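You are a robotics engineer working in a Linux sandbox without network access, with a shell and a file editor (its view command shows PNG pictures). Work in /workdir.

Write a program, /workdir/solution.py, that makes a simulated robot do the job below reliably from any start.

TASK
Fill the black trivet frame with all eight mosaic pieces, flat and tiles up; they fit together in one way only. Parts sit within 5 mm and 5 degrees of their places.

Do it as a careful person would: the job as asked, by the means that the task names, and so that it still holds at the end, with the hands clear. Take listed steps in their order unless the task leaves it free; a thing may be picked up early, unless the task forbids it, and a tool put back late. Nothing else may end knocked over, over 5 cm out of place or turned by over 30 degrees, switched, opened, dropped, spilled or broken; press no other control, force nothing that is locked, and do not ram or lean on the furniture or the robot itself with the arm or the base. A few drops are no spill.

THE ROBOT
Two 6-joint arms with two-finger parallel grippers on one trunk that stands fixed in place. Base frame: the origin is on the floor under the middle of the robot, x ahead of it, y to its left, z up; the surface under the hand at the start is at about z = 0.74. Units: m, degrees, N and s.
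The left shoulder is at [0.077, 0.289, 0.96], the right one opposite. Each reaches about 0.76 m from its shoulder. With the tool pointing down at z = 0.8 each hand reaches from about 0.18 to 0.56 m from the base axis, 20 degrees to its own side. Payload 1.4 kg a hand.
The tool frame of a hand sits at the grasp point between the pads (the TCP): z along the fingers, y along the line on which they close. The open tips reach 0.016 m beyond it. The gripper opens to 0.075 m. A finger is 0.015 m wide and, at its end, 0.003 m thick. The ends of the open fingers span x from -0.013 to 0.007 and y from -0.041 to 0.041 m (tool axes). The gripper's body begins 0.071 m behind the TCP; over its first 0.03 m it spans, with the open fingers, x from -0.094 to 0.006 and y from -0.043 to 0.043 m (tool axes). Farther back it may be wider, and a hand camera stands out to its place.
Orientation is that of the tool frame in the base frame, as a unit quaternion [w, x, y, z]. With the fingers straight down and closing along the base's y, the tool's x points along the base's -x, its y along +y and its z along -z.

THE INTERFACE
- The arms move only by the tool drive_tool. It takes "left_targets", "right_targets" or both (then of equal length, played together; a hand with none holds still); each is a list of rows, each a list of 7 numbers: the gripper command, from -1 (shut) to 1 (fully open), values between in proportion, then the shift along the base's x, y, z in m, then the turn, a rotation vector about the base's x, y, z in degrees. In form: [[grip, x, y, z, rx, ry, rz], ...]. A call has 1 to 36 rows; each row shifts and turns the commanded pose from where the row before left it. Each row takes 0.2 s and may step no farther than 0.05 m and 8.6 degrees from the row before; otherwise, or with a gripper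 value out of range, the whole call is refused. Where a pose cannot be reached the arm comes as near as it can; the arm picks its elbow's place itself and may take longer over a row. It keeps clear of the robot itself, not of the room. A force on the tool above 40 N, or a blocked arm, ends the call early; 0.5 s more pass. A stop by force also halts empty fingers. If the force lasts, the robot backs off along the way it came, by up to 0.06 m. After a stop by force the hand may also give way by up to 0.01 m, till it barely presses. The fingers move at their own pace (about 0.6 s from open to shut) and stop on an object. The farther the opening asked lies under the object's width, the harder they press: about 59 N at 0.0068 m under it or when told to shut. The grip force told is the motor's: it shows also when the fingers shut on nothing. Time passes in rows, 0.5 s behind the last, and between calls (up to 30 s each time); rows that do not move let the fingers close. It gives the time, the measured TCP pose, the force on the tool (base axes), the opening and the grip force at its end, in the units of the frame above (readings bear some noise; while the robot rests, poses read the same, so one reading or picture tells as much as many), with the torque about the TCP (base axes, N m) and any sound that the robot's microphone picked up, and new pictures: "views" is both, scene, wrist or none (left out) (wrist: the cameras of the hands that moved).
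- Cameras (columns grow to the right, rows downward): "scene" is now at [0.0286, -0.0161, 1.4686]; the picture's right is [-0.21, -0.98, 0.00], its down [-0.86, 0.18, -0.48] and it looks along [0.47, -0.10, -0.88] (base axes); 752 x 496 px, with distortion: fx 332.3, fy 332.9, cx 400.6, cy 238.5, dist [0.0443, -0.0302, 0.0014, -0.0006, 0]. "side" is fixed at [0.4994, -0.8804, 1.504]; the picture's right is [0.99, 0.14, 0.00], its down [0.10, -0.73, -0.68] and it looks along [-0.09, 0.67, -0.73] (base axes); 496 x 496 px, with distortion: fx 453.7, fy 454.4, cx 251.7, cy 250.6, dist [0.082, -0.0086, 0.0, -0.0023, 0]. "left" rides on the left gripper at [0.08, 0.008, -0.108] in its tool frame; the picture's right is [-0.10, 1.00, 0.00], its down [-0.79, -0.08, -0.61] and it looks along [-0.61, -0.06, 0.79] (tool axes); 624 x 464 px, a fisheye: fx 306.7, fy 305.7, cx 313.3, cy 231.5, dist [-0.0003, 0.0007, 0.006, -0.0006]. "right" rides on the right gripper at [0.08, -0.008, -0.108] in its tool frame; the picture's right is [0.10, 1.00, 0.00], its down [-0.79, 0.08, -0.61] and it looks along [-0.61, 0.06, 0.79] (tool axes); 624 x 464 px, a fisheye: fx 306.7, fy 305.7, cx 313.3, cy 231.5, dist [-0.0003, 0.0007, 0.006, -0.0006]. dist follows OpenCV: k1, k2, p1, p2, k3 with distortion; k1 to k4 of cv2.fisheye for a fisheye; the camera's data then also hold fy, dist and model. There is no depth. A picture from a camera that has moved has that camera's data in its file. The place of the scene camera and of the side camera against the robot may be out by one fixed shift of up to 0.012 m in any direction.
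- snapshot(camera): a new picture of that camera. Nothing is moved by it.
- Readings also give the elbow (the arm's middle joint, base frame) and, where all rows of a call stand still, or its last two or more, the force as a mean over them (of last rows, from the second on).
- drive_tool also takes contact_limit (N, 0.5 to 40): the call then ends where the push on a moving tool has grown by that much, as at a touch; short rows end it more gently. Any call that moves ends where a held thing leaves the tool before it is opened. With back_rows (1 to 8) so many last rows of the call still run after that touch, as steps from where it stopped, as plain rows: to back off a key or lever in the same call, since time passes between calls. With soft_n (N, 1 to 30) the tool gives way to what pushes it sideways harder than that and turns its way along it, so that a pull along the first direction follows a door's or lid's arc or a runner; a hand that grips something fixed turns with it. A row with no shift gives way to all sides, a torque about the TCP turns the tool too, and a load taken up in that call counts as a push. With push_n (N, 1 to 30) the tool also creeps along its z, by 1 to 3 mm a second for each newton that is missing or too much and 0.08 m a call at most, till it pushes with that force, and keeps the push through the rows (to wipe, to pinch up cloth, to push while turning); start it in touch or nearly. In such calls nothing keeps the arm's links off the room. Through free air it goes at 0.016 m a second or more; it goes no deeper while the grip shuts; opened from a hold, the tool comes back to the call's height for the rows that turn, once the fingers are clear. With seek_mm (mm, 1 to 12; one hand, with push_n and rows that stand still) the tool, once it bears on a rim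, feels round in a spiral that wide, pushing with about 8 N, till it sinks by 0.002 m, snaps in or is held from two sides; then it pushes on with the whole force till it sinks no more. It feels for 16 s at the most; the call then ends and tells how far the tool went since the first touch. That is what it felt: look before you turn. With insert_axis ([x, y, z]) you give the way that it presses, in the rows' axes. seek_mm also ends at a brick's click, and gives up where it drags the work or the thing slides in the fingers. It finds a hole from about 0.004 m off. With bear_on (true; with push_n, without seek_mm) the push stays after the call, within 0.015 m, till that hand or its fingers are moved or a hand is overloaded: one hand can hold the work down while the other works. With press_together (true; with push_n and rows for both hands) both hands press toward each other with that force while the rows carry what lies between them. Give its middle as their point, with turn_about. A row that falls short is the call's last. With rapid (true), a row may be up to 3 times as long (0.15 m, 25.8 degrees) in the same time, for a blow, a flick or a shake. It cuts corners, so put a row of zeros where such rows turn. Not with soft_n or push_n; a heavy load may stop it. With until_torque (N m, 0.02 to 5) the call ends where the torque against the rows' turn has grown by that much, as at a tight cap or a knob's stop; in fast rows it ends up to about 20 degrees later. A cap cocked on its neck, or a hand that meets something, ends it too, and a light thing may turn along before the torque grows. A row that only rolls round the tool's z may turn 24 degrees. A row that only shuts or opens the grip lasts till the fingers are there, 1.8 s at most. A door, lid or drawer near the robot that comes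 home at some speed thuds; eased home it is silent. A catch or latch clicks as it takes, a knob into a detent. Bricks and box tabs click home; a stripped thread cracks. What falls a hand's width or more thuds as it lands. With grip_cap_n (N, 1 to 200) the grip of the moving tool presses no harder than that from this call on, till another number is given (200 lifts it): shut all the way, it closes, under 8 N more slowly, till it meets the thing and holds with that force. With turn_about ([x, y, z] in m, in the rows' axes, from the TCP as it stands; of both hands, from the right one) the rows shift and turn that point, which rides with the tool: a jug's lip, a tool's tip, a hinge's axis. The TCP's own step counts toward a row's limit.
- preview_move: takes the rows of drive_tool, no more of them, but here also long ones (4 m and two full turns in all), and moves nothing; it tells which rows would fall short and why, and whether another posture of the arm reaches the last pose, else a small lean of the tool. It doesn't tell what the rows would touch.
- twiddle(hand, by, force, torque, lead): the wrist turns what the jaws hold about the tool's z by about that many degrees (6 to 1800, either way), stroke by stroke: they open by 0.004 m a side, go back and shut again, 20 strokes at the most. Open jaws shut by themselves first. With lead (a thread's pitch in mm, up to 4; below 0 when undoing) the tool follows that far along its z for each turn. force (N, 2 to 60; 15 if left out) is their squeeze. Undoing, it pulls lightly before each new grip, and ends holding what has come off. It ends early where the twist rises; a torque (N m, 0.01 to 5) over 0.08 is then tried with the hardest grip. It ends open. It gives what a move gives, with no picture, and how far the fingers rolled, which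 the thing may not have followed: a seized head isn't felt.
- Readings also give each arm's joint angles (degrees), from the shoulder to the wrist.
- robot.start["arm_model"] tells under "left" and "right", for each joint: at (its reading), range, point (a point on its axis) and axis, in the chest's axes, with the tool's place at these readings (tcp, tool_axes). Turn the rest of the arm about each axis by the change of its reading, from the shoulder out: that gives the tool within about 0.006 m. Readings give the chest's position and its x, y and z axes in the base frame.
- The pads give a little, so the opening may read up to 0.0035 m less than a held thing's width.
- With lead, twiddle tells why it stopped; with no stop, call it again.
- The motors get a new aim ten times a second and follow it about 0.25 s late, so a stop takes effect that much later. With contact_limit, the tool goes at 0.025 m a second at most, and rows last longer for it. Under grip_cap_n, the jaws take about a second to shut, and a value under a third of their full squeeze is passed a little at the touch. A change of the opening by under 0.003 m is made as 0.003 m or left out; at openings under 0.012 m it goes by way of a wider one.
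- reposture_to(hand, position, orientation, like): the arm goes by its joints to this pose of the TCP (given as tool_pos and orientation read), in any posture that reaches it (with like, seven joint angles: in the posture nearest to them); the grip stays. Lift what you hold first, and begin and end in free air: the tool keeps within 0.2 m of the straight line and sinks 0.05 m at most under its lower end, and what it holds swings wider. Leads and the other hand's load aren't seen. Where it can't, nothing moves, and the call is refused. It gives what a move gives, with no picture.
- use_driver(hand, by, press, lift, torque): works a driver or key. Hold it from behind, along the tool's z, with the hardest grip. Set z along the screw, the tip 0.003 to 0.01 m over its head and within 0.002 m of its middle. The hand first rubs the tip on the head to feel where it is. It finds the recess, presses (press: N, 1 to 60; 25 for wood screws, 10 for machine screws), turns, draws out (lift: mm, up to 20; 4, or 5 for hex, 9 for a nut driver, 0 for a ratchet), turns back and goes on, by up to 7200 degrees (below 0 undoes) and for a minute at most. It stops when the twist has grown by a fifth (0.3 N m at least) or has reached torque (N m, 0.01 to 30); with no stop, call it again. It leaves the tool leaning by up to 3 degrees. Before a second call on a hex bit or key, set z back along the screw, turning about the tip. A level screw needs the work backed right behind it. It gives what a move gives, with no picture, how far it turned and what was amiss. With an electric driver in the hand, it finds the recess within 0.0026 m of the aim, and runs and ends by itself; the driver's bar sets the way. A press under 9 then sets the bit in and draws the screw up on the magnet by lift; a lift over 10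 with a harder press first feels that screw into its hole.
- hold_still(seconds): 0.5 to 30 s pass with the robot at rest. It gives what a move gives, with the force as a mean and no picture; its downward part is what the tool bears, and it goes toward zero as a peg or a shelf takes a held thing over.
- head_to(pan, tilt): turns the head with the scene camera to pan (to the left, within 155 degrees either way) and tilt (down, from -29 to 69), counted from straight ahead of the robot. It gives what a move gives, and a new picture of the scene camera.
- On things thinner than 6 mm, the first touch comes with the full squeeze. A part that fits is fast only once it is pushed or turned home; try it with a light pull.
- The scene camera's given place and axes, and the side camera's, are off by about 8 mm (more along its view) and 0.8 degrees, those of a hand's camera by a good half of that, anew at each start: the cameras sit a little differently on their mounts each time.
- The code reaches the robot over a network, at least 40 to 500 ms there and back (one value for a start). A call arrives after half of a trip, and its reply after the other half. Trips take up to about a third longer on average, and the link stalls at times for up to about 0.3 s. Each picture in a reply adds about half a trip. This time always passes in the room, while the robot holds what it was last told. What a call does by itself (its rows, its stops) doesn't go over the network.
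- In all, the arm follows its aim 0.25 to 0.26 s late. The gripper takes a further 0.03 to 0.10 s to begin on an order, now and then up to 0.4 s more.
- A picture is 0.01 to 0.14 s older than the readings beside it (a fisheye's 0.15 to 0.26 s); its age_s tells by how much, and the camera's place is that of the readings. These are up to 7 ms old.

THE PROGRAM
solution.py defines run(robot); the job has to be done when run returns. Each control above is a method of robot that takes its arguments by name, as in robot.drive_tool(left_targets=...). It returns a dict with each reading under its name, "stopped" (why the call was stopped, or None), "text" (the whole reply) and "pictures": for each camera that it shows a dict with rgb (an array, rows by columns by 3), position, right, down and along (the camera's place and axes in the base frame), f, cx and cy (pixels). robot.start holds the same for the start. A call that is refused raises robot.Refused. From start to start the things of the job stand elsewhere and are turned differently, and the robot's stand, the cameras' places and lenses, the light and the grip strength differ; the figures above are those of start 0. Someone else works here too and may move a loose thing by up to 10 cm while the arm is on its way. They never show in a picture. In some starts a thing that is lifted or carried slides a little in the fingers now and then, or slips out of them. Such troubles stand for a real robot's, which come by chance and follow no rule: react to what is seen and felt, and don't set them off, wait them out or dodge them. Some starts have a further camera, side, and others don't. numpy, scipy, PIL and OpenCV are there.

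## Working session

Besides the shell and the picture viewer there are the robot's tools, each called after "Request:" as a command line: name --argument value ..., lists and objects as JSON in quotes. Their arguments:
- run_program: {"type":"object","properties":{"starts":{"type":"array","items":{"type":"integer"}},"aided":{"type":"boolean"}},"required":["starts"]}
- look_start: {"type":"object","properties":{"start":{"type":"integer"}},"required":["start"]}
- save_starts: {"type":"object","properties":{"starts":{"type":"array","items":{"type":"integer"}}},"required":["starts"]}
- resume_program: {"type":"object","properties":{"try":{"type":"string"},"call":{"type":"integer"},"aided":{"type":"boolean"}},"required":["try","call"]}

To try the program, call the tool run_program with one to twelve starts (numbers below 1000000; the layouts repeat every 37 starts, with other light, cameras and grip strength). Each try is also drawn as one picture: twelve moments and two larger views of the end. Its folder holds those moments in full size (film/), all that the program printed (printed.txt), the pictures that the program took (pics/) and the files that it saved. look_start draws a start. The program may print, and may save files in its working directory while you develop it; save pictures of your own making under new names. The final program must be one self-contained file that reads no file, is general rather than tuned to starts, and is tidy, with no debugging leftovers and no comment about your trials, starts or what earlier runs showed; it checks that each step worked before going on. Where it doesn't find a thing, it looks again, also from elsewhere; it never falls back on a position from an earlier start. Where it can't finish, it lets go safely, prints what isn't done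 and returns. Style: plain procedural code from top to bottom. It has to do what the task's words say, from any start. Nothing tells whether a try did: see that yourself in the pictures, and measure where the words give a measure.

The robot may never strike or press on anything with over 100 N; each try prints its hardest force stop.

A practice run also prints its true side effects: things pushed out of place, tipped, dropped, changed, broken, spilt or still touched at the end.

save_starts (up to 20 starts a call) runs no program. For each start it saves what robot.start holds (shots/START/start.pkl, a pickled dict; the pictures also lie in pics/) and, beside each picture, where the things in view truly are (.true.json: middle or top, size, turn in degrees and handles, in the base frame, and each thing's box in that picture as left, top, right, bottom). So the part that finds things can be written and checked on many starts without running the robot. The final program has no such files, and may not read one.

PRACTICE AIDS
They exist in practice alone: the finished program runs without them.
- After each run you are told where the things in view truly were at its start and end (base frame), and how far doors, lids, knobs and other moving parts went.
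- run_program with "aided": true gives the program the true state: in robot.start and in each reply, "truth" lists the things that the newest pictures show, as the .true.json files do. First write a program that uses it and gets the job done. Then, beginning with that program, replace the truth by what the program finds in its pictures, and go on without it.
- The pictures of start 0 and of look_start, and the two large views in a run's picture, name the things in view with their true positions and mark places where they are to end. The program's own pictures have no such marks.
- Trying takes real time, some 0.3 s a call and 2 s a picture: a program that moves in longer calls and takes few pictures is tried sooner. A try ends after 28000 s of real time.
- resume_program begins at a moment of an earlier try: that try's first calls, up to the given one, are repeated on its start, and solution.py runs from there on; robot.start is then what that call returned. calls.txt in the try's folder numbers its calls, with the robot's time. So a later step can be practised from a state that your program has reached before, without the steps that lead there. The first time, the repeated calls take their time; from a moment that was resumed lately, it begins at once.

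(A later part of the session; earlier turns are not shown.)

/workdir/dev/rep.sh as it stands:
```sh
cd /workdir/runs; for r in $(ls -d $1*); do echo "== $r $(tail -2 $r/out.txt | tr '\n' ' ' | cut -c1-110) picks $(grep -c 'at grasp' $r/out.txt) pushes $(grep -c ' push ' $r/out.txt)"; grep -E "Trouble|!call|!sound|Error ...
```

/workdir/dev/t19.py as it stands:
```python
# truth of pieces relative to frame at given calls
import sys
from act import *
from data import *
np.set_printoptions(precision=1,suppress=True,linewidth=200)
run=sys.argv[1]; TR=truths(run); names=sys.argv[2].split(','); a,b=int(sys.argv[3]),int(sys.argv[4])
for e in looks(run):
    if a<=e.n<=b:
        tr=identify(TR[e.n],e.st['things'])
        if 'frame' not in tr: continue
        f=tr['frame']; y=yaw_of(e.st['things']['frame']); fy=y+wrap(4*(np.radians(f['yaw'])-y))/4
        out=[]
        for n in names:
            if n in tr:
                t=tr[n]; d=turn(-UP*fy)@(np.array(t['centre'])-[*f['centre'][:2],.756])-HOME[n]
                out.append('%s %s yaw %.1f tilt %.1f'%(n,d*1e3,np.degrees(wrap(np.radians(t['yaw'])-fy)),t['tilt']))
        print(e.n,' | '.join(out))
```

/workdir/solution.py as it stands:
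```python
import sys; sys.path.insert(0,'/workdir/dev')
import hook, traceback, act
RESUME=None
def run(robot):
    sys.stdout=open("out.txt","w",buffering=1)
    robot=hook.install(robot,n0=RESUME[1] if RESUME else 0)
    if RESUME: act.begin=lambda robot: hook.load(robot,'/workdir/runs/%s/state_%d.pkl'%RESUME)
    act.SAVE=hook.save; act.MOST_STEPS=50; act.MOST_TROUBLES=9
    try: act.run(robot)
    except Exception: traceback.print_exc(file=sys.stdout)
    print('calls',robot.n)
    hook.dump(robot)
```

Request:
run_program --starts '[5,7,8,9,10,12,13,14,15,16,17,18]' --aided true

```text
start 5: the program ran to its end; ended at 638 s after 300 calls; force stops 0; side effects: none; picture: runs/026_start5/film.png
truly, at the start (base frame, m): trivet frame middle [0.616, -0.205, 0.747], turned -89.0 degrees; mosaic piece middle [0.466, -0.407, 0.748], turned 50.0 degrees; mosaic piece middle [0.494, 0.223, 0.748], turned -75.0 degrees; mosaic piece middle [0.44, -0.212, 0.748], turned 47.0 degrees; mosaic piece middle [0.437, -0.088, 0.748], turned -23.0 degrees; mosaic piece middle [0.581, -0.351, 0.748], turned 113.0 degrees; mosaic piece middle [0.456, 0.099, 0.748], turned -131.0 degrees; mosaic piece middle [0.494, -0.508, 0.748], turned -167.0 degrees; mosaic piece middle [0.638, 0.052, 0.748], turned -143.0 degrees
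truly, at the end (base frame, m): trivet frame middle [0.616, -0.205, 0.747], turned -89.0 degrees; mosaic piece middle [0.59, -0.231, 0.756], turned -179.0 degrees; mosaic piece middle [0.667, -0.191, 0.756], turned -179.0 degrees; mosaic piece middle [0.654, -0.255, 0.756], turned -179.0 degrees; mosaic piece middle [0.602, -0.166, 0.756], turned -179.0 degrees; mosaic piece middle [0.564, -0.167, 0.756], turned -180.0 degrees; mosaic piece middle [0.653, -0.166, 0.756], turned -179.0 degrees; mosaic piece middle [0.628, -0.217, 0.756], turned -179.0 degrees; mosaic piece middle [0.576, -0.244, 0.756], turned -179.0 degrees
truly, parts that move: gift carton back top flap turns from 90 (shut) to 0 (open) degrees: 0 at the start, 0 to 0 on the way, 0 at the end; gift carton right top flap turns from 90 (shut) to 0 (open) degrees: -0 at the start, -0 to -0 on the way, -0 at the end

start 7: the program ran to its end; ended at 482 s after 292 calls; force stops 0; side effects: none; picture: runs/026_start7/film.png
truly, at the start (base frame, m): trivet frame middle [0.474, -0.111, 0.747], turned 168.0 degrees; mosaic piece middle [0.431, -0.471, 0.748], turned 161.0 degrees; mosaic piece middle [0.644, 0.31, 0.748], turned -158.0 degrees; mosaic piece middle [0.415, -0.304, 0.748], turned -179.0 degrees; mosaic piece middle [0.471, 0.085, 0.748], turned -4.0 degrees; mosaic piece middle [0.62, -0.258, 0.748], turned 94.0 degrees; mosaic piece middle [0.467, 0.195, 0.748], turned -40.0 degrees; mosaic piece middle [0.53, -0.362, 0.748], turned 2.0 degrees; mosaic piece middle [0.623, 0.112, 0.748], turned 72.0 degrees
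truly, at the end (base frame, m): trivet frame middle [0.474, -0.111, 0.747], turned 168.0 degrees; mosaic piece middle [0.444, -0.131, 0.756], turned 168.0 degrees; mosaic piece middle [0.528, -0.109, 0.756], turned 169.0 degrees; mosaic piece middle [0.501, -0.17, 0.756], turned 168.0 degrees; mosaic piece middle [0.47, -0.071, 0.756], turned 169.0 degrees; mosaic piece middle [0.432, -0.063, 0.756], turned 168.0 degrees; mosaic piece middle [0.52, -0.081, 0.756], turned 169.0 degrees; mosaic piece middle [0.484, -0.126, 0.756], turned 168.0 degrees; mosaic piece middle [0.427, -0.14, 0.756], turned 168.0 degrees

start 8: the program ran to its end; ended at 712 s after 344 calls; force stops 0; side effects: none; picture: runs/026_start8/film.png
truly, at the start (base frame, m): trivet frame middle [0.47, -0.109, 0.747], turned -95.0 degrees; mosaic piece middle [0.306, -0.068, 0.748], turned -166.0 degrees; mosaic piece middle [0.598, 0.259, 0.748], turned 7.0 degrees; mosaic piece middle [0.432, -0.472, 0.748], turned -9.0 degrees; mosaic piece middle [0.359, 0.111, 0.748], turned 118.0 degrees; mosaic piece middle [0.374, -0.272, 0.748], turned -75.0 degrees; mosaic piece middle [0.364, 0.237, 0.748], turned 155.0 degrees; mosaic piece middle [0.566, -0.493, 0.748], turned -85.0 degrees; mosaic piece middle [0.51, 0.058, 0.748], turned -44.0 degrees
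truly, at the end (base frame, m): trivet frame middle [0.47, -0.109, 0.747], turned -95.0 degrees; mosaic piece middle [0.441, -0.133, 0.756], turned 175.0 degrees; mosaic piece middle [0.523, -0.101, 0.756], turned 175.0 degrees; mosaic piece middle [0.502, -0.164, 0.756], turned 174.0 degrees; mosaic piece middle [0.46, -0.069, 0.756], turned 174.0 degrees; mosaic piece middle [0.421, -0.064, 0.756], turned 175.0 degrees; mosaic piece middle [0.513, -0.075, 0.756], turned 175.0 degrees; mosaic piece middle [0.481, -0.123, 0.756], turned 174.0 degrees; mosaic piece middle [0.426, -0.144, 0.756], turned 175.0 degrees
truly, parts that move: gift carton right top flap turns from 90 (shut) to 0 (open) degrees: -0 at the start, -0 to -0 on the way, -0 at the end; gift carton back top flap turns from 90 (shut) to 0 (open) degrees: 0 at the start, 0 to 0 on the way, 0 at the end

start 9: the program ran to its end; ended at 571 s after 302 calls; force stops 0; side effects: none; picture: runs/026_start9/film.png
truly, at the start (base frame, m): trivet frame middle [0.501, -0.108, 0.747], turned -5.0 degrees; mosaic piece middle [0.353, -0.251, 0.748], turned -57.0 degrees; mosaic piece middle [0.461, 0.195, 0.748], turned -170.0 degrees; mosaic piece middle [0.603, -0.414, 0.748], turned -119.0 degrees; mosaic piece middle [0.321, -0.056, 0.748], turned 5.0 degrees; mosaic piece middle [0.466, -0.321, 0.748], turned -45.0 degrees; mosaic piece middle [0.593, 0.225, 0.748], turned 159.0 degrees; mosaic piece middle [0.409, -0.477, 0.748], turned -39.0 degrees; mosaic piece middle [0.466, 0.065, 0.748], turned 162.0 degrees
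truly, at the end (base frame, m): trivet frame middle [0.501, -0.108, 0.747], turned -5.0 degrees; mosaic piece middle [0.473, -0.131, 0.756], turned 175.0 degrees; mosaic piece middle [0.553, -0.099, 0.756], turned 175.0 degrees; mosaic piece middle [0.534, -0.162, 0.756], turned 175.0 degrees; mosaic piece middle [0.492, -0.069, 0.756], turned 174.0 degrees; mosaic piece middle [0.453, -0.064, 0.756], turned 175.0 degrees; mosaic piece middle [0.543, -0.074, 0.756], turned 175.0 degrees; mosaic piece middle [0.512, -0.122, 0.756], turned 175.0 degrees; mosaic piece middle [0.458, -0.142, 0.756], turned 175.0 degrees
truly, parts that move: gift carton back top flap turns from 90 (shut) to 0 (open) degrees: 0 at the start, 0 to 0 on the way, 0 at the end; gift carton front top flap turns from 90 (shut) to 0 (open) degrees: 0 at the start, 0 to 0 on the way, 0 at the end; gift carton left top flap turns from 90 (shut) to 0 (open) degrees: 0 at the start, 0 to 0 on the way, 0 at the end

start 10: the program ran to its end; ended at 557 s after 248 calls; force stops 0; side effects: none; picture: runs/026_start10/film.png
truly, at the start (base frame, m): trivet frame middle [0.436, -0.072, 0.747], turned -82.0 degrees; mosaic piece middle [0.265, -0.448, 0.748], turned -62.0 degrees; mosaic piece middle [0.329, 0.268, 0.748], turned -99.0 degrees; mosaic piece middle [0.377, -0.447, 0.748], turned 135.0 degrees; mosaic piece middle [0.28, 0.06, 0.748], turned -176.0 degrees; mosaic piece middle [0.269, -0.151, 0.748], turned 131.0 degrees; mosaic piece middle [0.279, -0.038, 0.748], turned 178.0 degrees; mosaic piece middle [0.459, -0.32, 0.748], turned 60.0 degrees; mosaic piece middle [0.404, 0.153, 0.748], turned 179.0 degrees
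truly, at the end (base frame, m): trivet frame middle [0.436, -0.072, 0.747], turned -82.0 degrees; mosaic piece middle [0.414, -0.1, 0.756], turned -172.0 degrees; mosaic piece middle [0.486, -0.051, 0.756], turned -172.0 degrees; mosaic piece middle [0.482, -0.118, 0.756], turned -173.0 degrees; mosaic piece middle [0.418, -0.035, 0.756], turned -173.0 degrees; mosaic piece middle [0.38, -0.039, 0.756], turned -173.0 degrees; mosaic piece middle [0.469, -0.029, 0.756], turned -172.0 degrees; mosaic piece middle [0.451, -0.082, 0.756], turned -172.0 degrees; mosaic piece middle [0.403, -0.114, 0.756], turned -172.0 degrees
truly, parts that move: gift carton front top flap turns from 90 (shut) to 0 (open) degrees: 0 at the start, 0 to 0 on the way, 0 at the end; gift carton left top flap turns from 90 (shut) to 0 (open) degrees: 0 at the start, 0 to 0 on the way, 0 at the end

start 12: the program ran to its end; ended at 487 s after 281 calls; force stops 0; side effects: none; picture: runs/026_start12/film.png
truly, at the start (base frame, m): trivet frame middle [0.506, -0.064, 0.747], turned 107.0 degrees; mosaic piece middle [0.658, -0.267, 0.748], turned 35.0 degrees; mosaic piece middle [0.695, 0.194, 0.748], turned -104.0 degrees; mosaic piece middle [0.447, -0.396, 0.748], turned -164.0 degrees; mosaic piece middle [0.421, 0.138, 0.748], turned -118.0 degrees; mosaic piece middle [0.573, -0.38, 0.748], turned 90.0 degrees; mosaic piece middle [0.579, 0.325, 0.748], turned 83.0 degrees; mosaic piece middle [0.532, -0.523, 0.748], turned 135.0 degrees; mosaic piece middle [0.566, 0.11, 0.748], turned 159.0 degrees
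truly, at the end (base frame, m): trivet frame middle [0.506, -0.064, 0.747], turned 107.0 degrees; mosaic piece middle [0.488, -0.096, 0.756], turned -164.0 degrees; mosaic piece middle [0.553, -0.036, 0.756], turned -163.0 degrees; mosaic piece middle [0.556, -0.102, 0.756], turned -163.0 degrees; mosaic piece middle [0.483, -0.03, 0.756], turned -163.0 degrees; mosaic piece middle [0.446, -0.041, 0.756], turned -164.0 degrees; mosaic piece middle [0.532, -0.014, 0.756], turned -163.0 degrees; mosaic piece middle [0.521, -0.072, 0.756], turned -164.0 degrees; mosaic piece middle [0.479, -0.111, 0.756], turned -164.0 degrees
truly, parts that move: gift carton back top flap turns from 90 (shut) to 0 (open) degrees: 0 at the start, 0 to 0 on the way, 0 at the end

start 13: the program ran to its end; ended at 674 s after 354 calls; force stops 0; side effects: none; picture: runs/026_start13/film.png
truly, at the start (base frame, m): trivet frame middle [0.448, -0.035, 0.747], turned -87.0 degrees; mosaic piece middle [0.426, -0.233, 0.748], turned 175.0 degrees; mosaic piece middle [0.545, 0.292, 0.748], turned 68.0 degrees; mosaic piece middle [0.322, -0.394, 0.748], turned 170.0 degrees; mosaic piece middle [0.338, 0.149, 0.748], turned 135.0 degrees; mosaic piece middle [0.546, -0.176, 0.748], turned -108.0 degrees; mosaic piece middle [0.377, 0.322, 0.748], turned 97.0 degrees; mosaic piece middle [0.559, -0.367, 0.748], turned 33.0 degrees; mosaic piece middle [0.525, 0.15, 0.748], turned -170.0 degrees
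truly, at the end (base frame, m): trivet frame middle [0.448, -0.035, 0.747], turned -87.0 degrees; mosaic piece middle [0.423, -0.061, 0.756], turned -176.0 degrees; mosaic piece middle [0.5, -0.017, 0.756], turned -176.0 degrees; mosaic piece middle [0.489, -0.084, 0.756], turned -175.0 degrees; mosaic piece middle [0.434, 0.005, 0.756], turned -176.0 degrees; mosaic piece middle [0.394, 0.002, 0.756], turned -178.0 degrees; mosaic piece middle [0.485, 0.007, 0.756], turned -176.0 degrees; mosaic piece middle [0.461, -0.045, 0.756], turned -176.0 degrees; mosaic piece middle [0.411, -0.074, 0.756], turned -177.0 degrees

start 14: the program ran to its end; ended at 528 s after 259 calls; force stops 0; side effects: none; picture: runs/026_start14/film.png
truly, at the start (base frame, m): trivet frame middle [0.46, -0.246, 0.747], turned -86.0 degrees; mosaic piece middle [0.562, -0.658, 0.748], turned -10.0 degrees; mosaic piece middle [0.46, 0.081, 0.748], turned 110.0 degrees; mosaic piece middle [0.337, -0.635, 0.748], turned 94.0 degrees; mosaic piece middle [0.343, -0.067, 0.748], turned -170.0 degrees; mosaic piece middle [0.442, -0.485, 0.748], turned 84.0 degrees; mosaic piece middle [0.339, 0.108, 0.748], turned -1.0 degrees; mosaic piece middle [0.611, -0.552, 0.748], turned 39.0 degrees; mosaic piece middle [0.491, -0.077, 0.748], turned -107.0 degrees
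truly, at the end (base frame, m): trivet frame middle [0.46, -0.246, 0.747], turned -86.0 degrees; mosaic piece middle [0.437, -0.275, 0.756], turned -176.0 degrees; mosaic piece middle [0.511, -0.229, 0.756], turned -175.0 degrees; mosaic piece middle [0.503, -0.296, 0.756], turned -175.0 degrees; mosaic piece middle [0.446, -0.209, 0.756], turned -176.0 degrees; mosaic piece middle [0.407, -0.212, 0.756], turned -177.0 degrees; mosaic piece middle [0.497, -0.205, 0.756], turned -175.0 degrees; mosaic piece middle [0.474, -0.258, 0.756], turned -176.0 degrees; mosaic piece middle [0.424, -0.288, 0.756], turned -176.0 degrees
truly, parts that move: gift carton back top flap turns from 90 (shut) to 0 (open) degrees: 0 at the start, 0 to 0 on the way, 0 at the end; gift carton front top flap turns from 90 (shut) to 0 (open) degrees: 0 at the start, 0 to 0 on the way, 0 at the end; gift carton right top flap turns from 90 (shut) to 0 (open) degrees: -0 at the start, -0 to -0 on the way, -0 at the end

start 15: the program ran to its end; ended at 551 s after 321 calls; force stops 0; side effects: none; picture: runs/026_start15/film.png
truly, at the start (base frame, m): trivet frame middle [0.501, -0.172, 0.747], turned 92.0 degrees; mosaic piece middle [0.368, -0.355, 0.748], turned 122.0 degrees; mosaic piece middle [0.413, 0.108, 0.748], turned 15.0 degrees; mosaic piece middle [0.473, -0.394, 0.748], turned -27.0 degrees; mosaic piece middle [0.42, 0.0, 0.748], turned -166.0 degrees; mosaic piece middle [0.665, -0.446, 0.748], turned -86.0 degrees; mosaic piece middle [0.528, 0.117, 0.748], turned -175.0 degrees; mosaic piece middle [0.581, -0.329, 0.748], turned -93.0 degrees; mosaic piece middle [0.666, 0.225, 0.748], turned -174.0 degrees
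truly, at the end (base frame, m): trivet frame middle [0.501, -0.172, 0.747], turned 92.0 degrees; mosaic piece middle [0.475, -0.198, 0.756], turned -178.0 degrees; mosaic piece middle [0.552, -0.156, 0.756], turned -178.0 degrees; mosaic piece middle [0.54, -0.222, 0.756], turned -178.0 degrees; mosaic piece middle [0.487, -0.134, 0.756], turned -178.0 degrees; mosaic piece middle [0.447, -0.135, 0.756], turned -178.0 degrees; mosaic piece middle [0.538, -0.132, 0.756], turned -178.0 degrees; mosaic piece middle [0.513, -0.184, 0.756], turned -178.0 degrees; mosaic piece middle [0.462, -0.211, 0.756], turned -178.0 degrees
truly, parts that move: gift carton right top flap turns from 90 (shut) to 0 (open) degrees: -0 at the start, -0 to -0 on the way, -0 at the end; gift carton back top flap turns from 90 (shut) to 0 (open) degrees: 0 at the start, 0 to 0 on the way, 0 at the end

start 16: the program ran to its end; ended at 473 s after 290 calls; force stops 0; side effects: none; picture: runs/026_start16/film.png
truly, at the start (base frame, m): trivet frame middle [0.403, -0.076, 0.747], turned -170.0 degrees; mosaic piece middle [0.586, -0.323, 0.748], turned 99.0 degrees; mosaic piece middle [0.585, 0.313, 0.748], turned -38.0 degrees; mosaic piece middle [0.394, -0.455, 0.748], turned 115.0 degrees; mosaic piece middle [0.393, 0.108, 0.748], turned -68.0 degrees; mosaic piece middle [0.601, -0.182, 0.748], turned 97.0 degrees; mosaic piece middle [0.412, 0.323, 0.748], turned -19.0 degrees; mosaic piece middle [0.478, -0.31, 0.748], turned 169.0 degrees; mosaic piece middle [0.592, 0.043, 0.748], turned -103.0 degrees
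truly, at the end (base frame, m): trivet frame middle [0.403, -0.076, 0.747], turned -170.0 degrees; mosaic piece middle [0.383, -0.104, 0.756], turned -170.0 degrees; mosaic piece middle [0.453, -0.054, 0.756], turned -170.0 degrees; mosaic piece middle [0.45, -0.12, 0.756], turned -170.0 degrees; mosaic piece middle [0.385, -0.039, 0.756], turned -171.0 degrees; mosaic piece middle [0.346, -0.045, 0.756], turned -170.0 degrees; mosaic piece middle [0.436, -0.031, 0.756], turned -170.0 degrees; mosaic piece middle [0.418, -0.086, 0.756], turned -170.0 degrees; mosaic piece middle [0.371, -0.119, 0.756], turned -170.0 degrees

start 17: the program ran to its end; ended at 486 s after 267 calls; force stops 0; side effects: none; picture: runs/026_start17/film.png
truly, at the start (base frame, m): trivet frame middle [0.445, -0.236, 0.747], turned 101.0 degrees; mosaic piece middle [0.366, -0.508, 0.748], turned -96.0 degrees; mosaic piece middle [0.67, 0.213, 0.748], turned 171.0 degrees; mosaic piece middle [0.537, -0.417, 0.748], turned -86.0 degrees; mosaic piece middle [0.386, -0.065, 0.748], turned -149.0 degrees; mosaic piece middle [0.406, -0.415, 0.748], turned -82.0 degrees; mosaic piece middle [0.428, 0.132, 0.748], turned -63.0 degrees; mosaic piece middle [0.47, -0.555, 0.748], turned -103.0 degrees; mosaic piece middle [0.515, 0.003, 0.748], turned -39.0 degrees
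truly, at the end (base frame, m): trivet frame middle [0.445, -0.236, 0.747], turned 101.0 degrees; mosaic piece middle [0.465, -0.207, 0.756], turned 11.0 degrees; mosaic piece middle [0.397, -0.26, 0.756], turned 11.0 degrees; mosaic piece middle [0.397, -0.195, 0.756], turned 11.0 degrees; mosaic piece middle [0.465, -0.273, 0.756], turned 11.0 degrees; mosaic piece middle [0.503, -0.266, 0.756], turned 11.0 degrees; mosaic piece middle [0.415, -0.283, 0.756], turned 11.0 degrees; mosaic piece middle [0.431, -0.227, 0.756], turned 11.0 degrees; mosaic piece middle [0.476, -0.192, 0.756], turned 10.0 degrees

start 18: the program ran to its end; ended at 567 s after 274 calls; force stops 0; side effects: none; picture: runs/026_start18/film.png
truly, at the start (base frame, m): trivet frame middle [0.36, -0.112, 0.747], turned 101.0 degrees; mosaic piece middle [0.557, -0.031, 0.748], turned -128.0 degrees; mosaic piece middle [0.517, 0.198, 0.748], turned -143.0 degrees; mosaic piece middle [0.408, -0.551, 0.748], turned 149.0 degrees; mosaic piece middle [0.452, 0.086, 0.748], turned -166.0 degrees; mosaic piece middle [0.505, -0.314, 0.748], turned -29.0 degrees; mosaic piece middle [0.395, 0.259, 0.748], turned 133.0 degrees; mosaic piece middle [0.383, -0.37, 0.748], turned 42.0 degrees; mosaic piece middle [0.558, 0.083, 0.748], turned 90.0 degrees
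truly, at the end (base frame, m): trivet frame middle [0.36, -0.112, 0.747], turned 101.0 degrees; mosaic piece middle [0.341, -0.141, 0.756], turned -168.0 degrees; mosaic piece middle [0.409, -0.088, 0.756], turned -168.0 degrees; mosaic piece middle [0.409, -0.156, 0.756], turned -168.0 degrees; mosaic piece middle [0.341, -0.076, 0.756], turned -168.0 degrees; mosaic piece middle [0.301, -0.083, 0.756], turned -170.0 degrees; mosaic piece middle [0.391, -0.066, 0.756], turned -168.0 degrees; mosaic piece middle [0.375, -0.121, 0.756], turned -168.0 degrees; mosaic piece middle [0.33, -0.156, 0.756], turned -169.0 degrees
truly, parts that move: gift carton left top flap turns from 90 (shut) to 0 (open) degrees: 0 at the start, 0 to 0 on the way, 0 at the end; gift carton front top flap turns from 90 (shut) to 0 (open) degrees: 0 at the start, 0 to 0 on the way, 0 at the end
```

```bash
cd /workdir; dev/rep.sh 026
```

```text
== 026_start10 Done: all eight pieces lie in the frame. calls 248  picks 10 pushes 0
== 026_start12 Done: all eight pieces lie in the frame. calls 281  picks 11 pushes 0
== 026_start13 Done: all eight pieces lie in the frame. calls 354  picks 10 pushes 0
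Trouble: blue does not get past the rim
[337] askew grey 0.81 heights [12.1 11.2 10.3 12.4 10.5]
[339] askew grey 0.85 heights [18.9 16.6 14.4 19.5 15. ]
[341] askew grey 0.90 heights [8.6 8.4 8.3 8.5 8.2]
[343] askew grey 0.88 heights [12.1 11.2 10.3 12.6 10.7]
[347] askew grey 0.86 heights [18.3 16.1 14.  19.1 14.7]
[349] askew grey 0.89 heights [14.9 13.5 12.1 15.3 12.5]
== 026_start14 Done: all eight pieces lie in the frame. calls 259  picks 9 pushes 0
Trouble: white is no longer where it was
== 026_start15 Done: all eight pieces lie in the frame. calls 321  picks 13 pushes 0
Trouble: red is no longer where it was
== 026_start16 Done: all eight pieces lie in the frame. calls 290  picks 9 pushes 0
Trouble: red does not get past the rim
== 026_start17 Done: all eight pieces lie in the frame. calls 267  picks 11 pushes 0
Trouble: green slipped out of the fingers
== 026_start18 Done: all eight pieces lie in the frame. calls 274  picks 10 pushes 0
Trouble: grey is no longer where it was
== 026_start5 Done: all eight pieces lie in the frame. calls 300  picks 12 pushes 0
Trouble: green is no longer where it was
[79] askew green 0.97 heights [8.2 8.4 8.3 8.1 8.1]
== 026_start7 Done: all eight pieces lie in the frame. calls 292  picks 11 pushes 0
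== 026_start8 Done: all eight pieces lie in the frame. calls 344  picks 12 pushes 0
Trouble: green is no longer where it was
[305] askew grey 0.86 heights [18.5 16.3 14.1 19.4 15. ]
[307] askew grey 0.85 heights [18.8 16.6 14.3 19.4 14.9]
[311] askew grey 0.86 heights [18.9 16.7 14.4 19.6 15.1]
[313] askew grey 0.89 heights [18.9 16.7 14.4 19.4 15. ]
[317] askew grey 0.86 heights [18.8 16.5 14.3 19.7 15.2]
[319] askew grey 0.91 heights [19.2 16.8 14.5 19.9 15.2]
[323] askew grey 0.87 heights [18.3 16.2 14.1 19.2 15. ]
Trouble: missed the grip on grey
[339] askew grey 0.87 heights [14.6 13.  11.4 14.7 11.6]
== 026_start9 Done: all eight pieces lie in the frame. calls 302  picks 12 pushes 0
```

```bash
cd /workdir/dev; python t19.py 026_start8 grey 296 344 | uniq -f1; grep -E "plan|seated\? grey|push|home|enter|Trouble|grasp|askew" ../runs/026_start8/out.txt | awk -F'[][]' '$2>295||$2==""' | cut -c1-130; grep -E "seated\? grey" ../runs/026_start8/out.txt | head -2
```

```text
296 grey [-0.4  0.3  0. ] yaw -2.0 tilt 0.0
337 grey [ 0.7 -1.6  0. ] yaw 0.0 tilt 0.0
Trouble: green is no longer where it was
[296]   home 2 rim 1.8 off 1.0 depth 6.1 levels [21.2 21.3 21.3 21.3]
[298]   home 3 rim 2.1 off 0.7 depth 3.1 levels [18.1 18.2 18.3 18.3]
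[300]   home 4 rim 2.1 off 0.7 depth 0.7 levels [15.6 15.8 15.9 15.8]
[305]   seated? grey 60/0.67 rim 0.7 side 0.3 off 0.8
[305] askew grey 0.86 heights [18.5 16.3 14.1 19.4 15. ]
[307]   seated? grey 60/0.67 rim 0.4 side 0.3 off 0.9
[307] askew grey 0.85 heights [18.8 16.6 14.3 19.4 14.9]
[309]   seated? grey 60/0.87 rim 0.3 side 0.2 off 0.9
[311]   seated? grey 60/0.67 rim 0.8 side 0.3 off 0.9
[311] askew grey 0.86 heights [18.9 16.7 14.4 19.6 15.1]
[313]   seated? grey 60/0.69 rim 0.6 side 0.2 off 1.0
[313] askew grey 0.89 heights [18.9 16.7 14.4 19.4 15. ]
[315]   seated? grey 60/0.84 rim 0.3 side 0.2 off 0.8
[317]   seated? grey 60/0.69 rim 0.9 side 0.3 off 0.9
[317] askew grey 0.86 heights [18.8 16.5 14.3 19.7 15.2]
[319]   seated? grey 60/0.65 rim 0.7 side 0.3 off 0.9
[319] askew grey 0.91 heights [19.2 16.8 14.5 19.9 15.2]
[321]   seated? grey 60/0.89 rim 0.3 side 0.2 off 0.7
[323]   seated? grey 60/0.68 rim 0.6 side 0.3 off 0.9
[323] askew grey 0.87 heights [18.3 16.2 14.1 19.2 15. ]
[323] plan grey right 43 lean 14 cost 5.4 direct
[325] plan grey right 43 lean 14 cost 5.5 direct
[332]   at grasp [ 1.3  1.2 -3.2 -0.2  0.6  0. ]
Trouble: missed the grip on grey
[337]   seated? grey 60/0.78 rim 0.1 side 0.3 off 0.9
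[339]   seated? grey 60/0.71 rim -0.2 side 0.2 off 1.2
[339] askew grey 0.87 heights [14.6 13.  11.4 14.7 11.6]
[341]   seated? grey 60/0.72 rim -0.2 side 0.3 off 1.2
[343]   seated? grey 60/0.73 rim -0.2 side 0.3 off 1.2
[194]   seated? grey 60/0.89 rim 2.2 side 0.3 off 2.1
[305]   seated? grey 60/0.67 rim 0.7 side 0.3 off 0.8
```

```bash
cd /workdir/dev; python t19.py 026_start13 grey,blue,white,red 250 354 | uniq -f1 | cut -c1-200; grep -E "plan|seated\? grey|push|home|enter|Trouble|grasp|askew" ../runs/026_start13/out.txt | awk -F'[][]' '$2>240||$2==""' | cut -c1-130
```

```text
253 grey [-2.  -0.7  0. ] yaw 0.0 tilt 0.0 | blue [182.6 299.   15. ] yaw -14.0 tilt 0.0 | white [-1.8 -0.2  0. ] yaw 1.0 tilt 0.0 | red [-3.  -0.8  0. ] yaw -1.0 tilt 0.0
255 grey [-2.  -0.7  0. ] yaw 0.0 tilt 0.0 | white [-1.8 -0.2  0. ] yaw 1.0 tilt 0.0 | red [-3.  -0.8  0. ] yaw -1.0 tilt 0.0
261 grey [-1.  -0.7  0. ] yaw -0.0 tilt 0.0 | white [-0.8 -1.3  0. ] yaw 1.0 tilt 0.0 | red [-0. -2.  0.] yaw -0.0 tilt 0.0
266 grey [-1.  -0.7  0. ] yaw -1.0 tilt 0.0 | white [-0.8 -1.3  0. ] yaw 1.0 tilt 0.0 | red [-0. -2.  0.] yaw -0.0 tilt 0.0
274 grey [-0.  -0.8  0. ] yaw -1.0 tilt 0.0 | white [-0.8 -1.3  0. ] yaw 1.0 tilt 0.0 | red [-0. -2.  0.] yaw 0.0 tilt 0.0
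278 grey [-0.  -0.8  0. ] yaw -1.0 tilt 0.0 | white [-0.9 -2.3  0. ] yaw 1.0 tilt 0.0 | red [-0. -2.  0.] yaw 0.0 tilt 0.0
282 grey [-0.  -0.8  0. ] yaw -1.0 tilt 0.0 | white [-0.9 -2.3  0. ] yaw 1.0 tilt 0.0 | red [-0. -2.  0.] yaw -0.0 tilt 0.0
286 grey [-0.  -0.8  0. ] yaw -1.0 tilt 0.0 | white [-0.9 -2.3  0. ] yaw 1.0 tilt 0.0 | red [-0. -2.  0.] yaw 0.0 tilt 1.0
290 grey [-0.  -0.8  0. ] yaw -1.0 tilt 0.0 | white [-0.9 -2.3  0. ] yaw 1.0 tilt 0.0 | red [-0. -2.  0.] yaw -0.0 tilt 0.0
306 grey [-0.  -0.8  0. ] yaw -1.0 tilt 0.0 | white [-0.9 -2.3  0. ] yaw 1.0 tilt 0.0 | red [-0. -2.  0.] yaw 0.0 tilt 0.0
311 grey [-0.  -0.8  0. ] yaw -1.0 tilt 0.0 | blue [ 53.7 171.5  -8. ] yaw -2.0 tilt 0.0 | white [-0.9 -2.3  0. ] yaw 1.0 tilt 0.0 | red [-0. -2.  0.] yaw 0.0 tilt 0.0
321 grey [-0.  -0.8  0. ] yaw -1.0 tilt 0.0 | blue [ 53.7 171.5  14. ] yaw -2.0 tilt 0.0 | white [-0.9 -2.3  0. ] yaw 1.0 tilt 0.0 | red [-0. -2.  0.] yaw -0.0 tilt 0.0
323 grey [-0.  -0.8  0. ] yaw -1.0 tilt 0.0 | white [-0.9 -2.3  0. ] yaw 1.0 tilt 0.0 | red [-0. -2.  0.] yaw -0.0 tilt 0.0
325 grey [-0.  -0.8  0. ] yaw -1.0 tilt 0.0 | white [-0.9 -2.3  0. ] yaw 1.0 tilt 0.0 | red [-0. -2.  0.] yaw 0.0 tilt 0.0
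330 grey [-0.  -0.8  0. ] yaw -1.0 tilt 0.0 | white [-0.9 -2.3  0. ] yaw 1.0 tilt 0.0 | red [-0. -2.  0.] yaw -0.0 tilt 0.0
332 grey [-0.  -0.8  0. ] yaw -1.0 tilt 0.0 | white [-0.9 -2.3  0. ] yaw 1.0 tilt 0.0 | red [-0. -2.  0.] yaw 0.0 tilt 0.0
335 grey [-0.  -0.8  0. ] yaw -1.0 tilt 0.0 | blue [ 0.6 -0.9  0. ] yaw 2.0 tilt 0.0 | white [-0.9 -2.3  0. ] yaw 1.0 tilt 0.0 | red [-0. -2.  0.] yaw -0.0 tilt 0.0
337 grey [-0.  -0.8  0. ] yaw -1.0 tilt 0.0 | blue [ 0.6 -0.9  0. ] yaw 2.0 tilt 0.0 | white [-0.9 -2.3  0. ] yaw 1.0 tilt 0.0 | red [-0. -2.  0.] yaw 0.0 tilt 0.0
341 grey [-0.  -0.8  0. ] yaw -1.0 tilt 0.0 | blue [ 0.6 -0.9  0. ] yaw 2.0 tilt 0.0 | white [-0.9 -2.3  0. ] yaw 1.0 tilt 0.0 | red [-0. -2.  0.] yaw -0.0 tilt 0.0
343 grey [-0.  -0.8  0. ] yaw -1.0 tilt 0.0 | blue [ 0.6 -0.9  0. ] yaw 2.0 tilt 0.0 | white [-0.9 -2.3  0. ] yaw 1.0 tilt 0.0 | red [-0. -2.  0.] yaw 0.0 tilt 0.0
349 grey [-0.  -0.8  0. ] yaw -1.0 tilt 0.0 | blue [ 0.6 -0.9  0. ] yaw 2.0 tilt 0.0 | white [-0.9 -2.3  0. ] yaw 1.0 tilt 0.0 | red [-0. -2.  0.] yaw -0.0 tilt 0.0
351 grey [-0.  -0.8  0. ] yaw -1.0 tilt 0.0 | blue [ 0.6 -0.9  0. ] yaw 2.0 tilt 0.0 | white [-0.9 -2.3  0. ] yaw 1.0 tilt 0.0 | red [-0. -2.  0.] yaw 0.0 tilt 0.0
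[242] plan blue right 36 lean 5 cost 2.8 direct
[246] plan blue right 43 lean 14 cost 3.2 direct
[250]   at grasp [ 0.7 -0.6 -0.3  0.1 -0.1 -0.4]
[255]   enter 0 free 4.5 of 3.4 off [ 1.9  0.2 35.1 -0.8 -0.6 -0.6] levels [35.1 35.3 35.6 35.2]
[257]   enter 1 free 4.4 of 3.4 off [ 2.4  0.3 18.4 -1.1 -0.5 -0.5] levels [18.5 18.7 18.9 18.4]
[257]   home 0 rim -6.5 off 9.3 depth 3.6 levels [18.5 18.7 18.9 18.4]
[261]   home 1 rim 0.0 off 2.8 depth 2.4 levels [16.2 16.4 16.7 16.4]
[266]   home 2 rim 0.3 off 2.5 depth 4.7 levels [18.5 18.7 18.9 19. ]
[270]   home 3 rim 0.4 off 2.4 depth 4.5 levels [18.3 18.5 18.7 18.6]
[274]   home 4 rim 0.0 off 2.8 depth 3.8 levels [16.8 17.3 17.8 17.8]
[278]   home 5 rim 0.0 off 2.8 depth 5.6 levels [19.  19.3 19.6 19.7]
[282]   home 6 rim 0.1 off 2.7 depth 3.8 levels [17.5 17.7 17.8 17.8]
[286]   home 7 rim 0.2 off 2.6 depth 4.7 levels [18.2 18.5 18.7 18.8]
[290]   home 8 rim -0.0 off 2.8 depth 3.9 levels [17.1 17.5 17.9 17.8]
[294]   home 9 rim 0.2 off 2.6 depth 4.0 levels [17.6 17.9 18.2 18.1]
[298]   home 10 rim 0.0 off 2.8 depth 4.1 levels [17.3 17.8 18.2 18.1]
[302]   home 11 rim 0.2 off 2.6 depth 4.8 levels [18.2 18.5 18.7 18.9]
Trouble: blue does not get past the rim
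[311] plan blue right 37 lean 14 cost 2.2 direct
[313] plan blue right 37 lean 14 cost 2.2 direct
[318]   at grasp [-0.1  0.6 -0.1  0.  -0.   0. ]
[323]   enter 0 free 4.6 of 4.1 off [ 0.5  0.1 36.2 -0.2  0.1  0.2] levels [36.3 36.2 36.2 36.1]
[325]   enter 1 free 4.7 of 4.0 off [ 0.7  0.1 19.4  0.  -0.2  0.1] levels [19.3 19.4 19.5 19.5]
[325]   home 0 rim -1.8 off 4.6 depth 4.6 levels [19.3 19.4 19.5 19.5]
[328]   home 1 rim 2.4 off 1.1 depth 3.2 levels [18.7 18.5 18.2 18. ]
[330]   home 2 rim 2.6 off 1.1 depth 3.3 levels [18.8 18.6 18.4 18.2]
[332]   home 3 rim 2.7 off 1.1 depth 0.1 levels [15.7 15.5 15.2 15.1]
[337]   seated? grey 60/0.64 rim 0.3 side -0.1 off 0.7
[337] askew grey 0.81 heights [12.1 11.2 10.3 12.4 10.5]
[339]   seated? grey 60/0.67 rim 0.2 side -0.1 off 0.8
[339] askew grey 0.85 heights [18.9 16.6 14.4 19.5 15. ]
[341] askew grey 0.90 heights [8.6 8.4 8.3 8.5 8.2]
[341]   seated? grey 60/0.90 rim 0.0 side 0.2 off 1.0
[343]   seated? grey 60/0.69 rim 0.1 side -0.1 off 0.9
[343] askew grey 0.88 heights [12.1 11.2 10.3 12.6 10.7]
[345]   seated? grey 60/0.75 rim 0.0 side -0.1 off 1.0
[347]   seated? grey 60/0.70 rim 0.1 side -0.1 off 0.9
[347] askew grey 0.86 heights [18.3 16.1 14.  19.1 14.7]
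[349]   seated? grey 60/0.70 rim 0.1 side -0.1 off 0.9
[349] askew grey 0.89 heights [14.9 13.5 12.1 15.3 12.5]
[351]   seated? grey 60/0.89 rim 0.0 side 0.2 off 1.0
[353]   seated? grey 60/0.77 rim -0.0 side -0.1 off 1.1
```

```bash
cd /workdir && ls dev && wc -l dev/*.py | tail -30
```

```text
__pycache__
act.py
arm.py
build.py
cal.py
cam.py
col.py
data.py
dbg.py
ev.py
ex.py
grip.py
he.py
hook.py
layouts.pkl
m1.jpg
mont.py
old
orders.py
plan.py
rep.sh
shim.py
t10.py
t11.py
t12.py
t13.py
t14.py
t15.py
t16.py
t17.py
t18.py
t19.py
t20.py
t21.py
t22.py
t23.py
t9.py
tr.py
vis.py
z.png
    42 dev/col.py
    50 dev/data.py
    12 dev/dbg.py
    37 dev/ev.py
    30 dev/ex.py
    21 dev/grip.py
    67 dev/he.py
    39 dev/hook.py
    13 dev/mont.py
    18 dev/orders.py
   276 dev/plan.py
    12 dev/shim.py
    25 dev/t10.py
    11 dev/t11.py
    29 dev/t12.py
    12 dev/t13.py
    15 dev/t14.py
     8 dev/t15.py
    17 dev/t16.py
    10 dev/t17.py
    12 dev/t18.py
    17 dev/t19.py
    22 dev/t20.py
    10 dev/t21.py
    16 dev/t22.py
    23 dev/t23.py
    18 dev/t9.py
    18 dev/tr.py
   419 dev/vis.py
  2294 total
```

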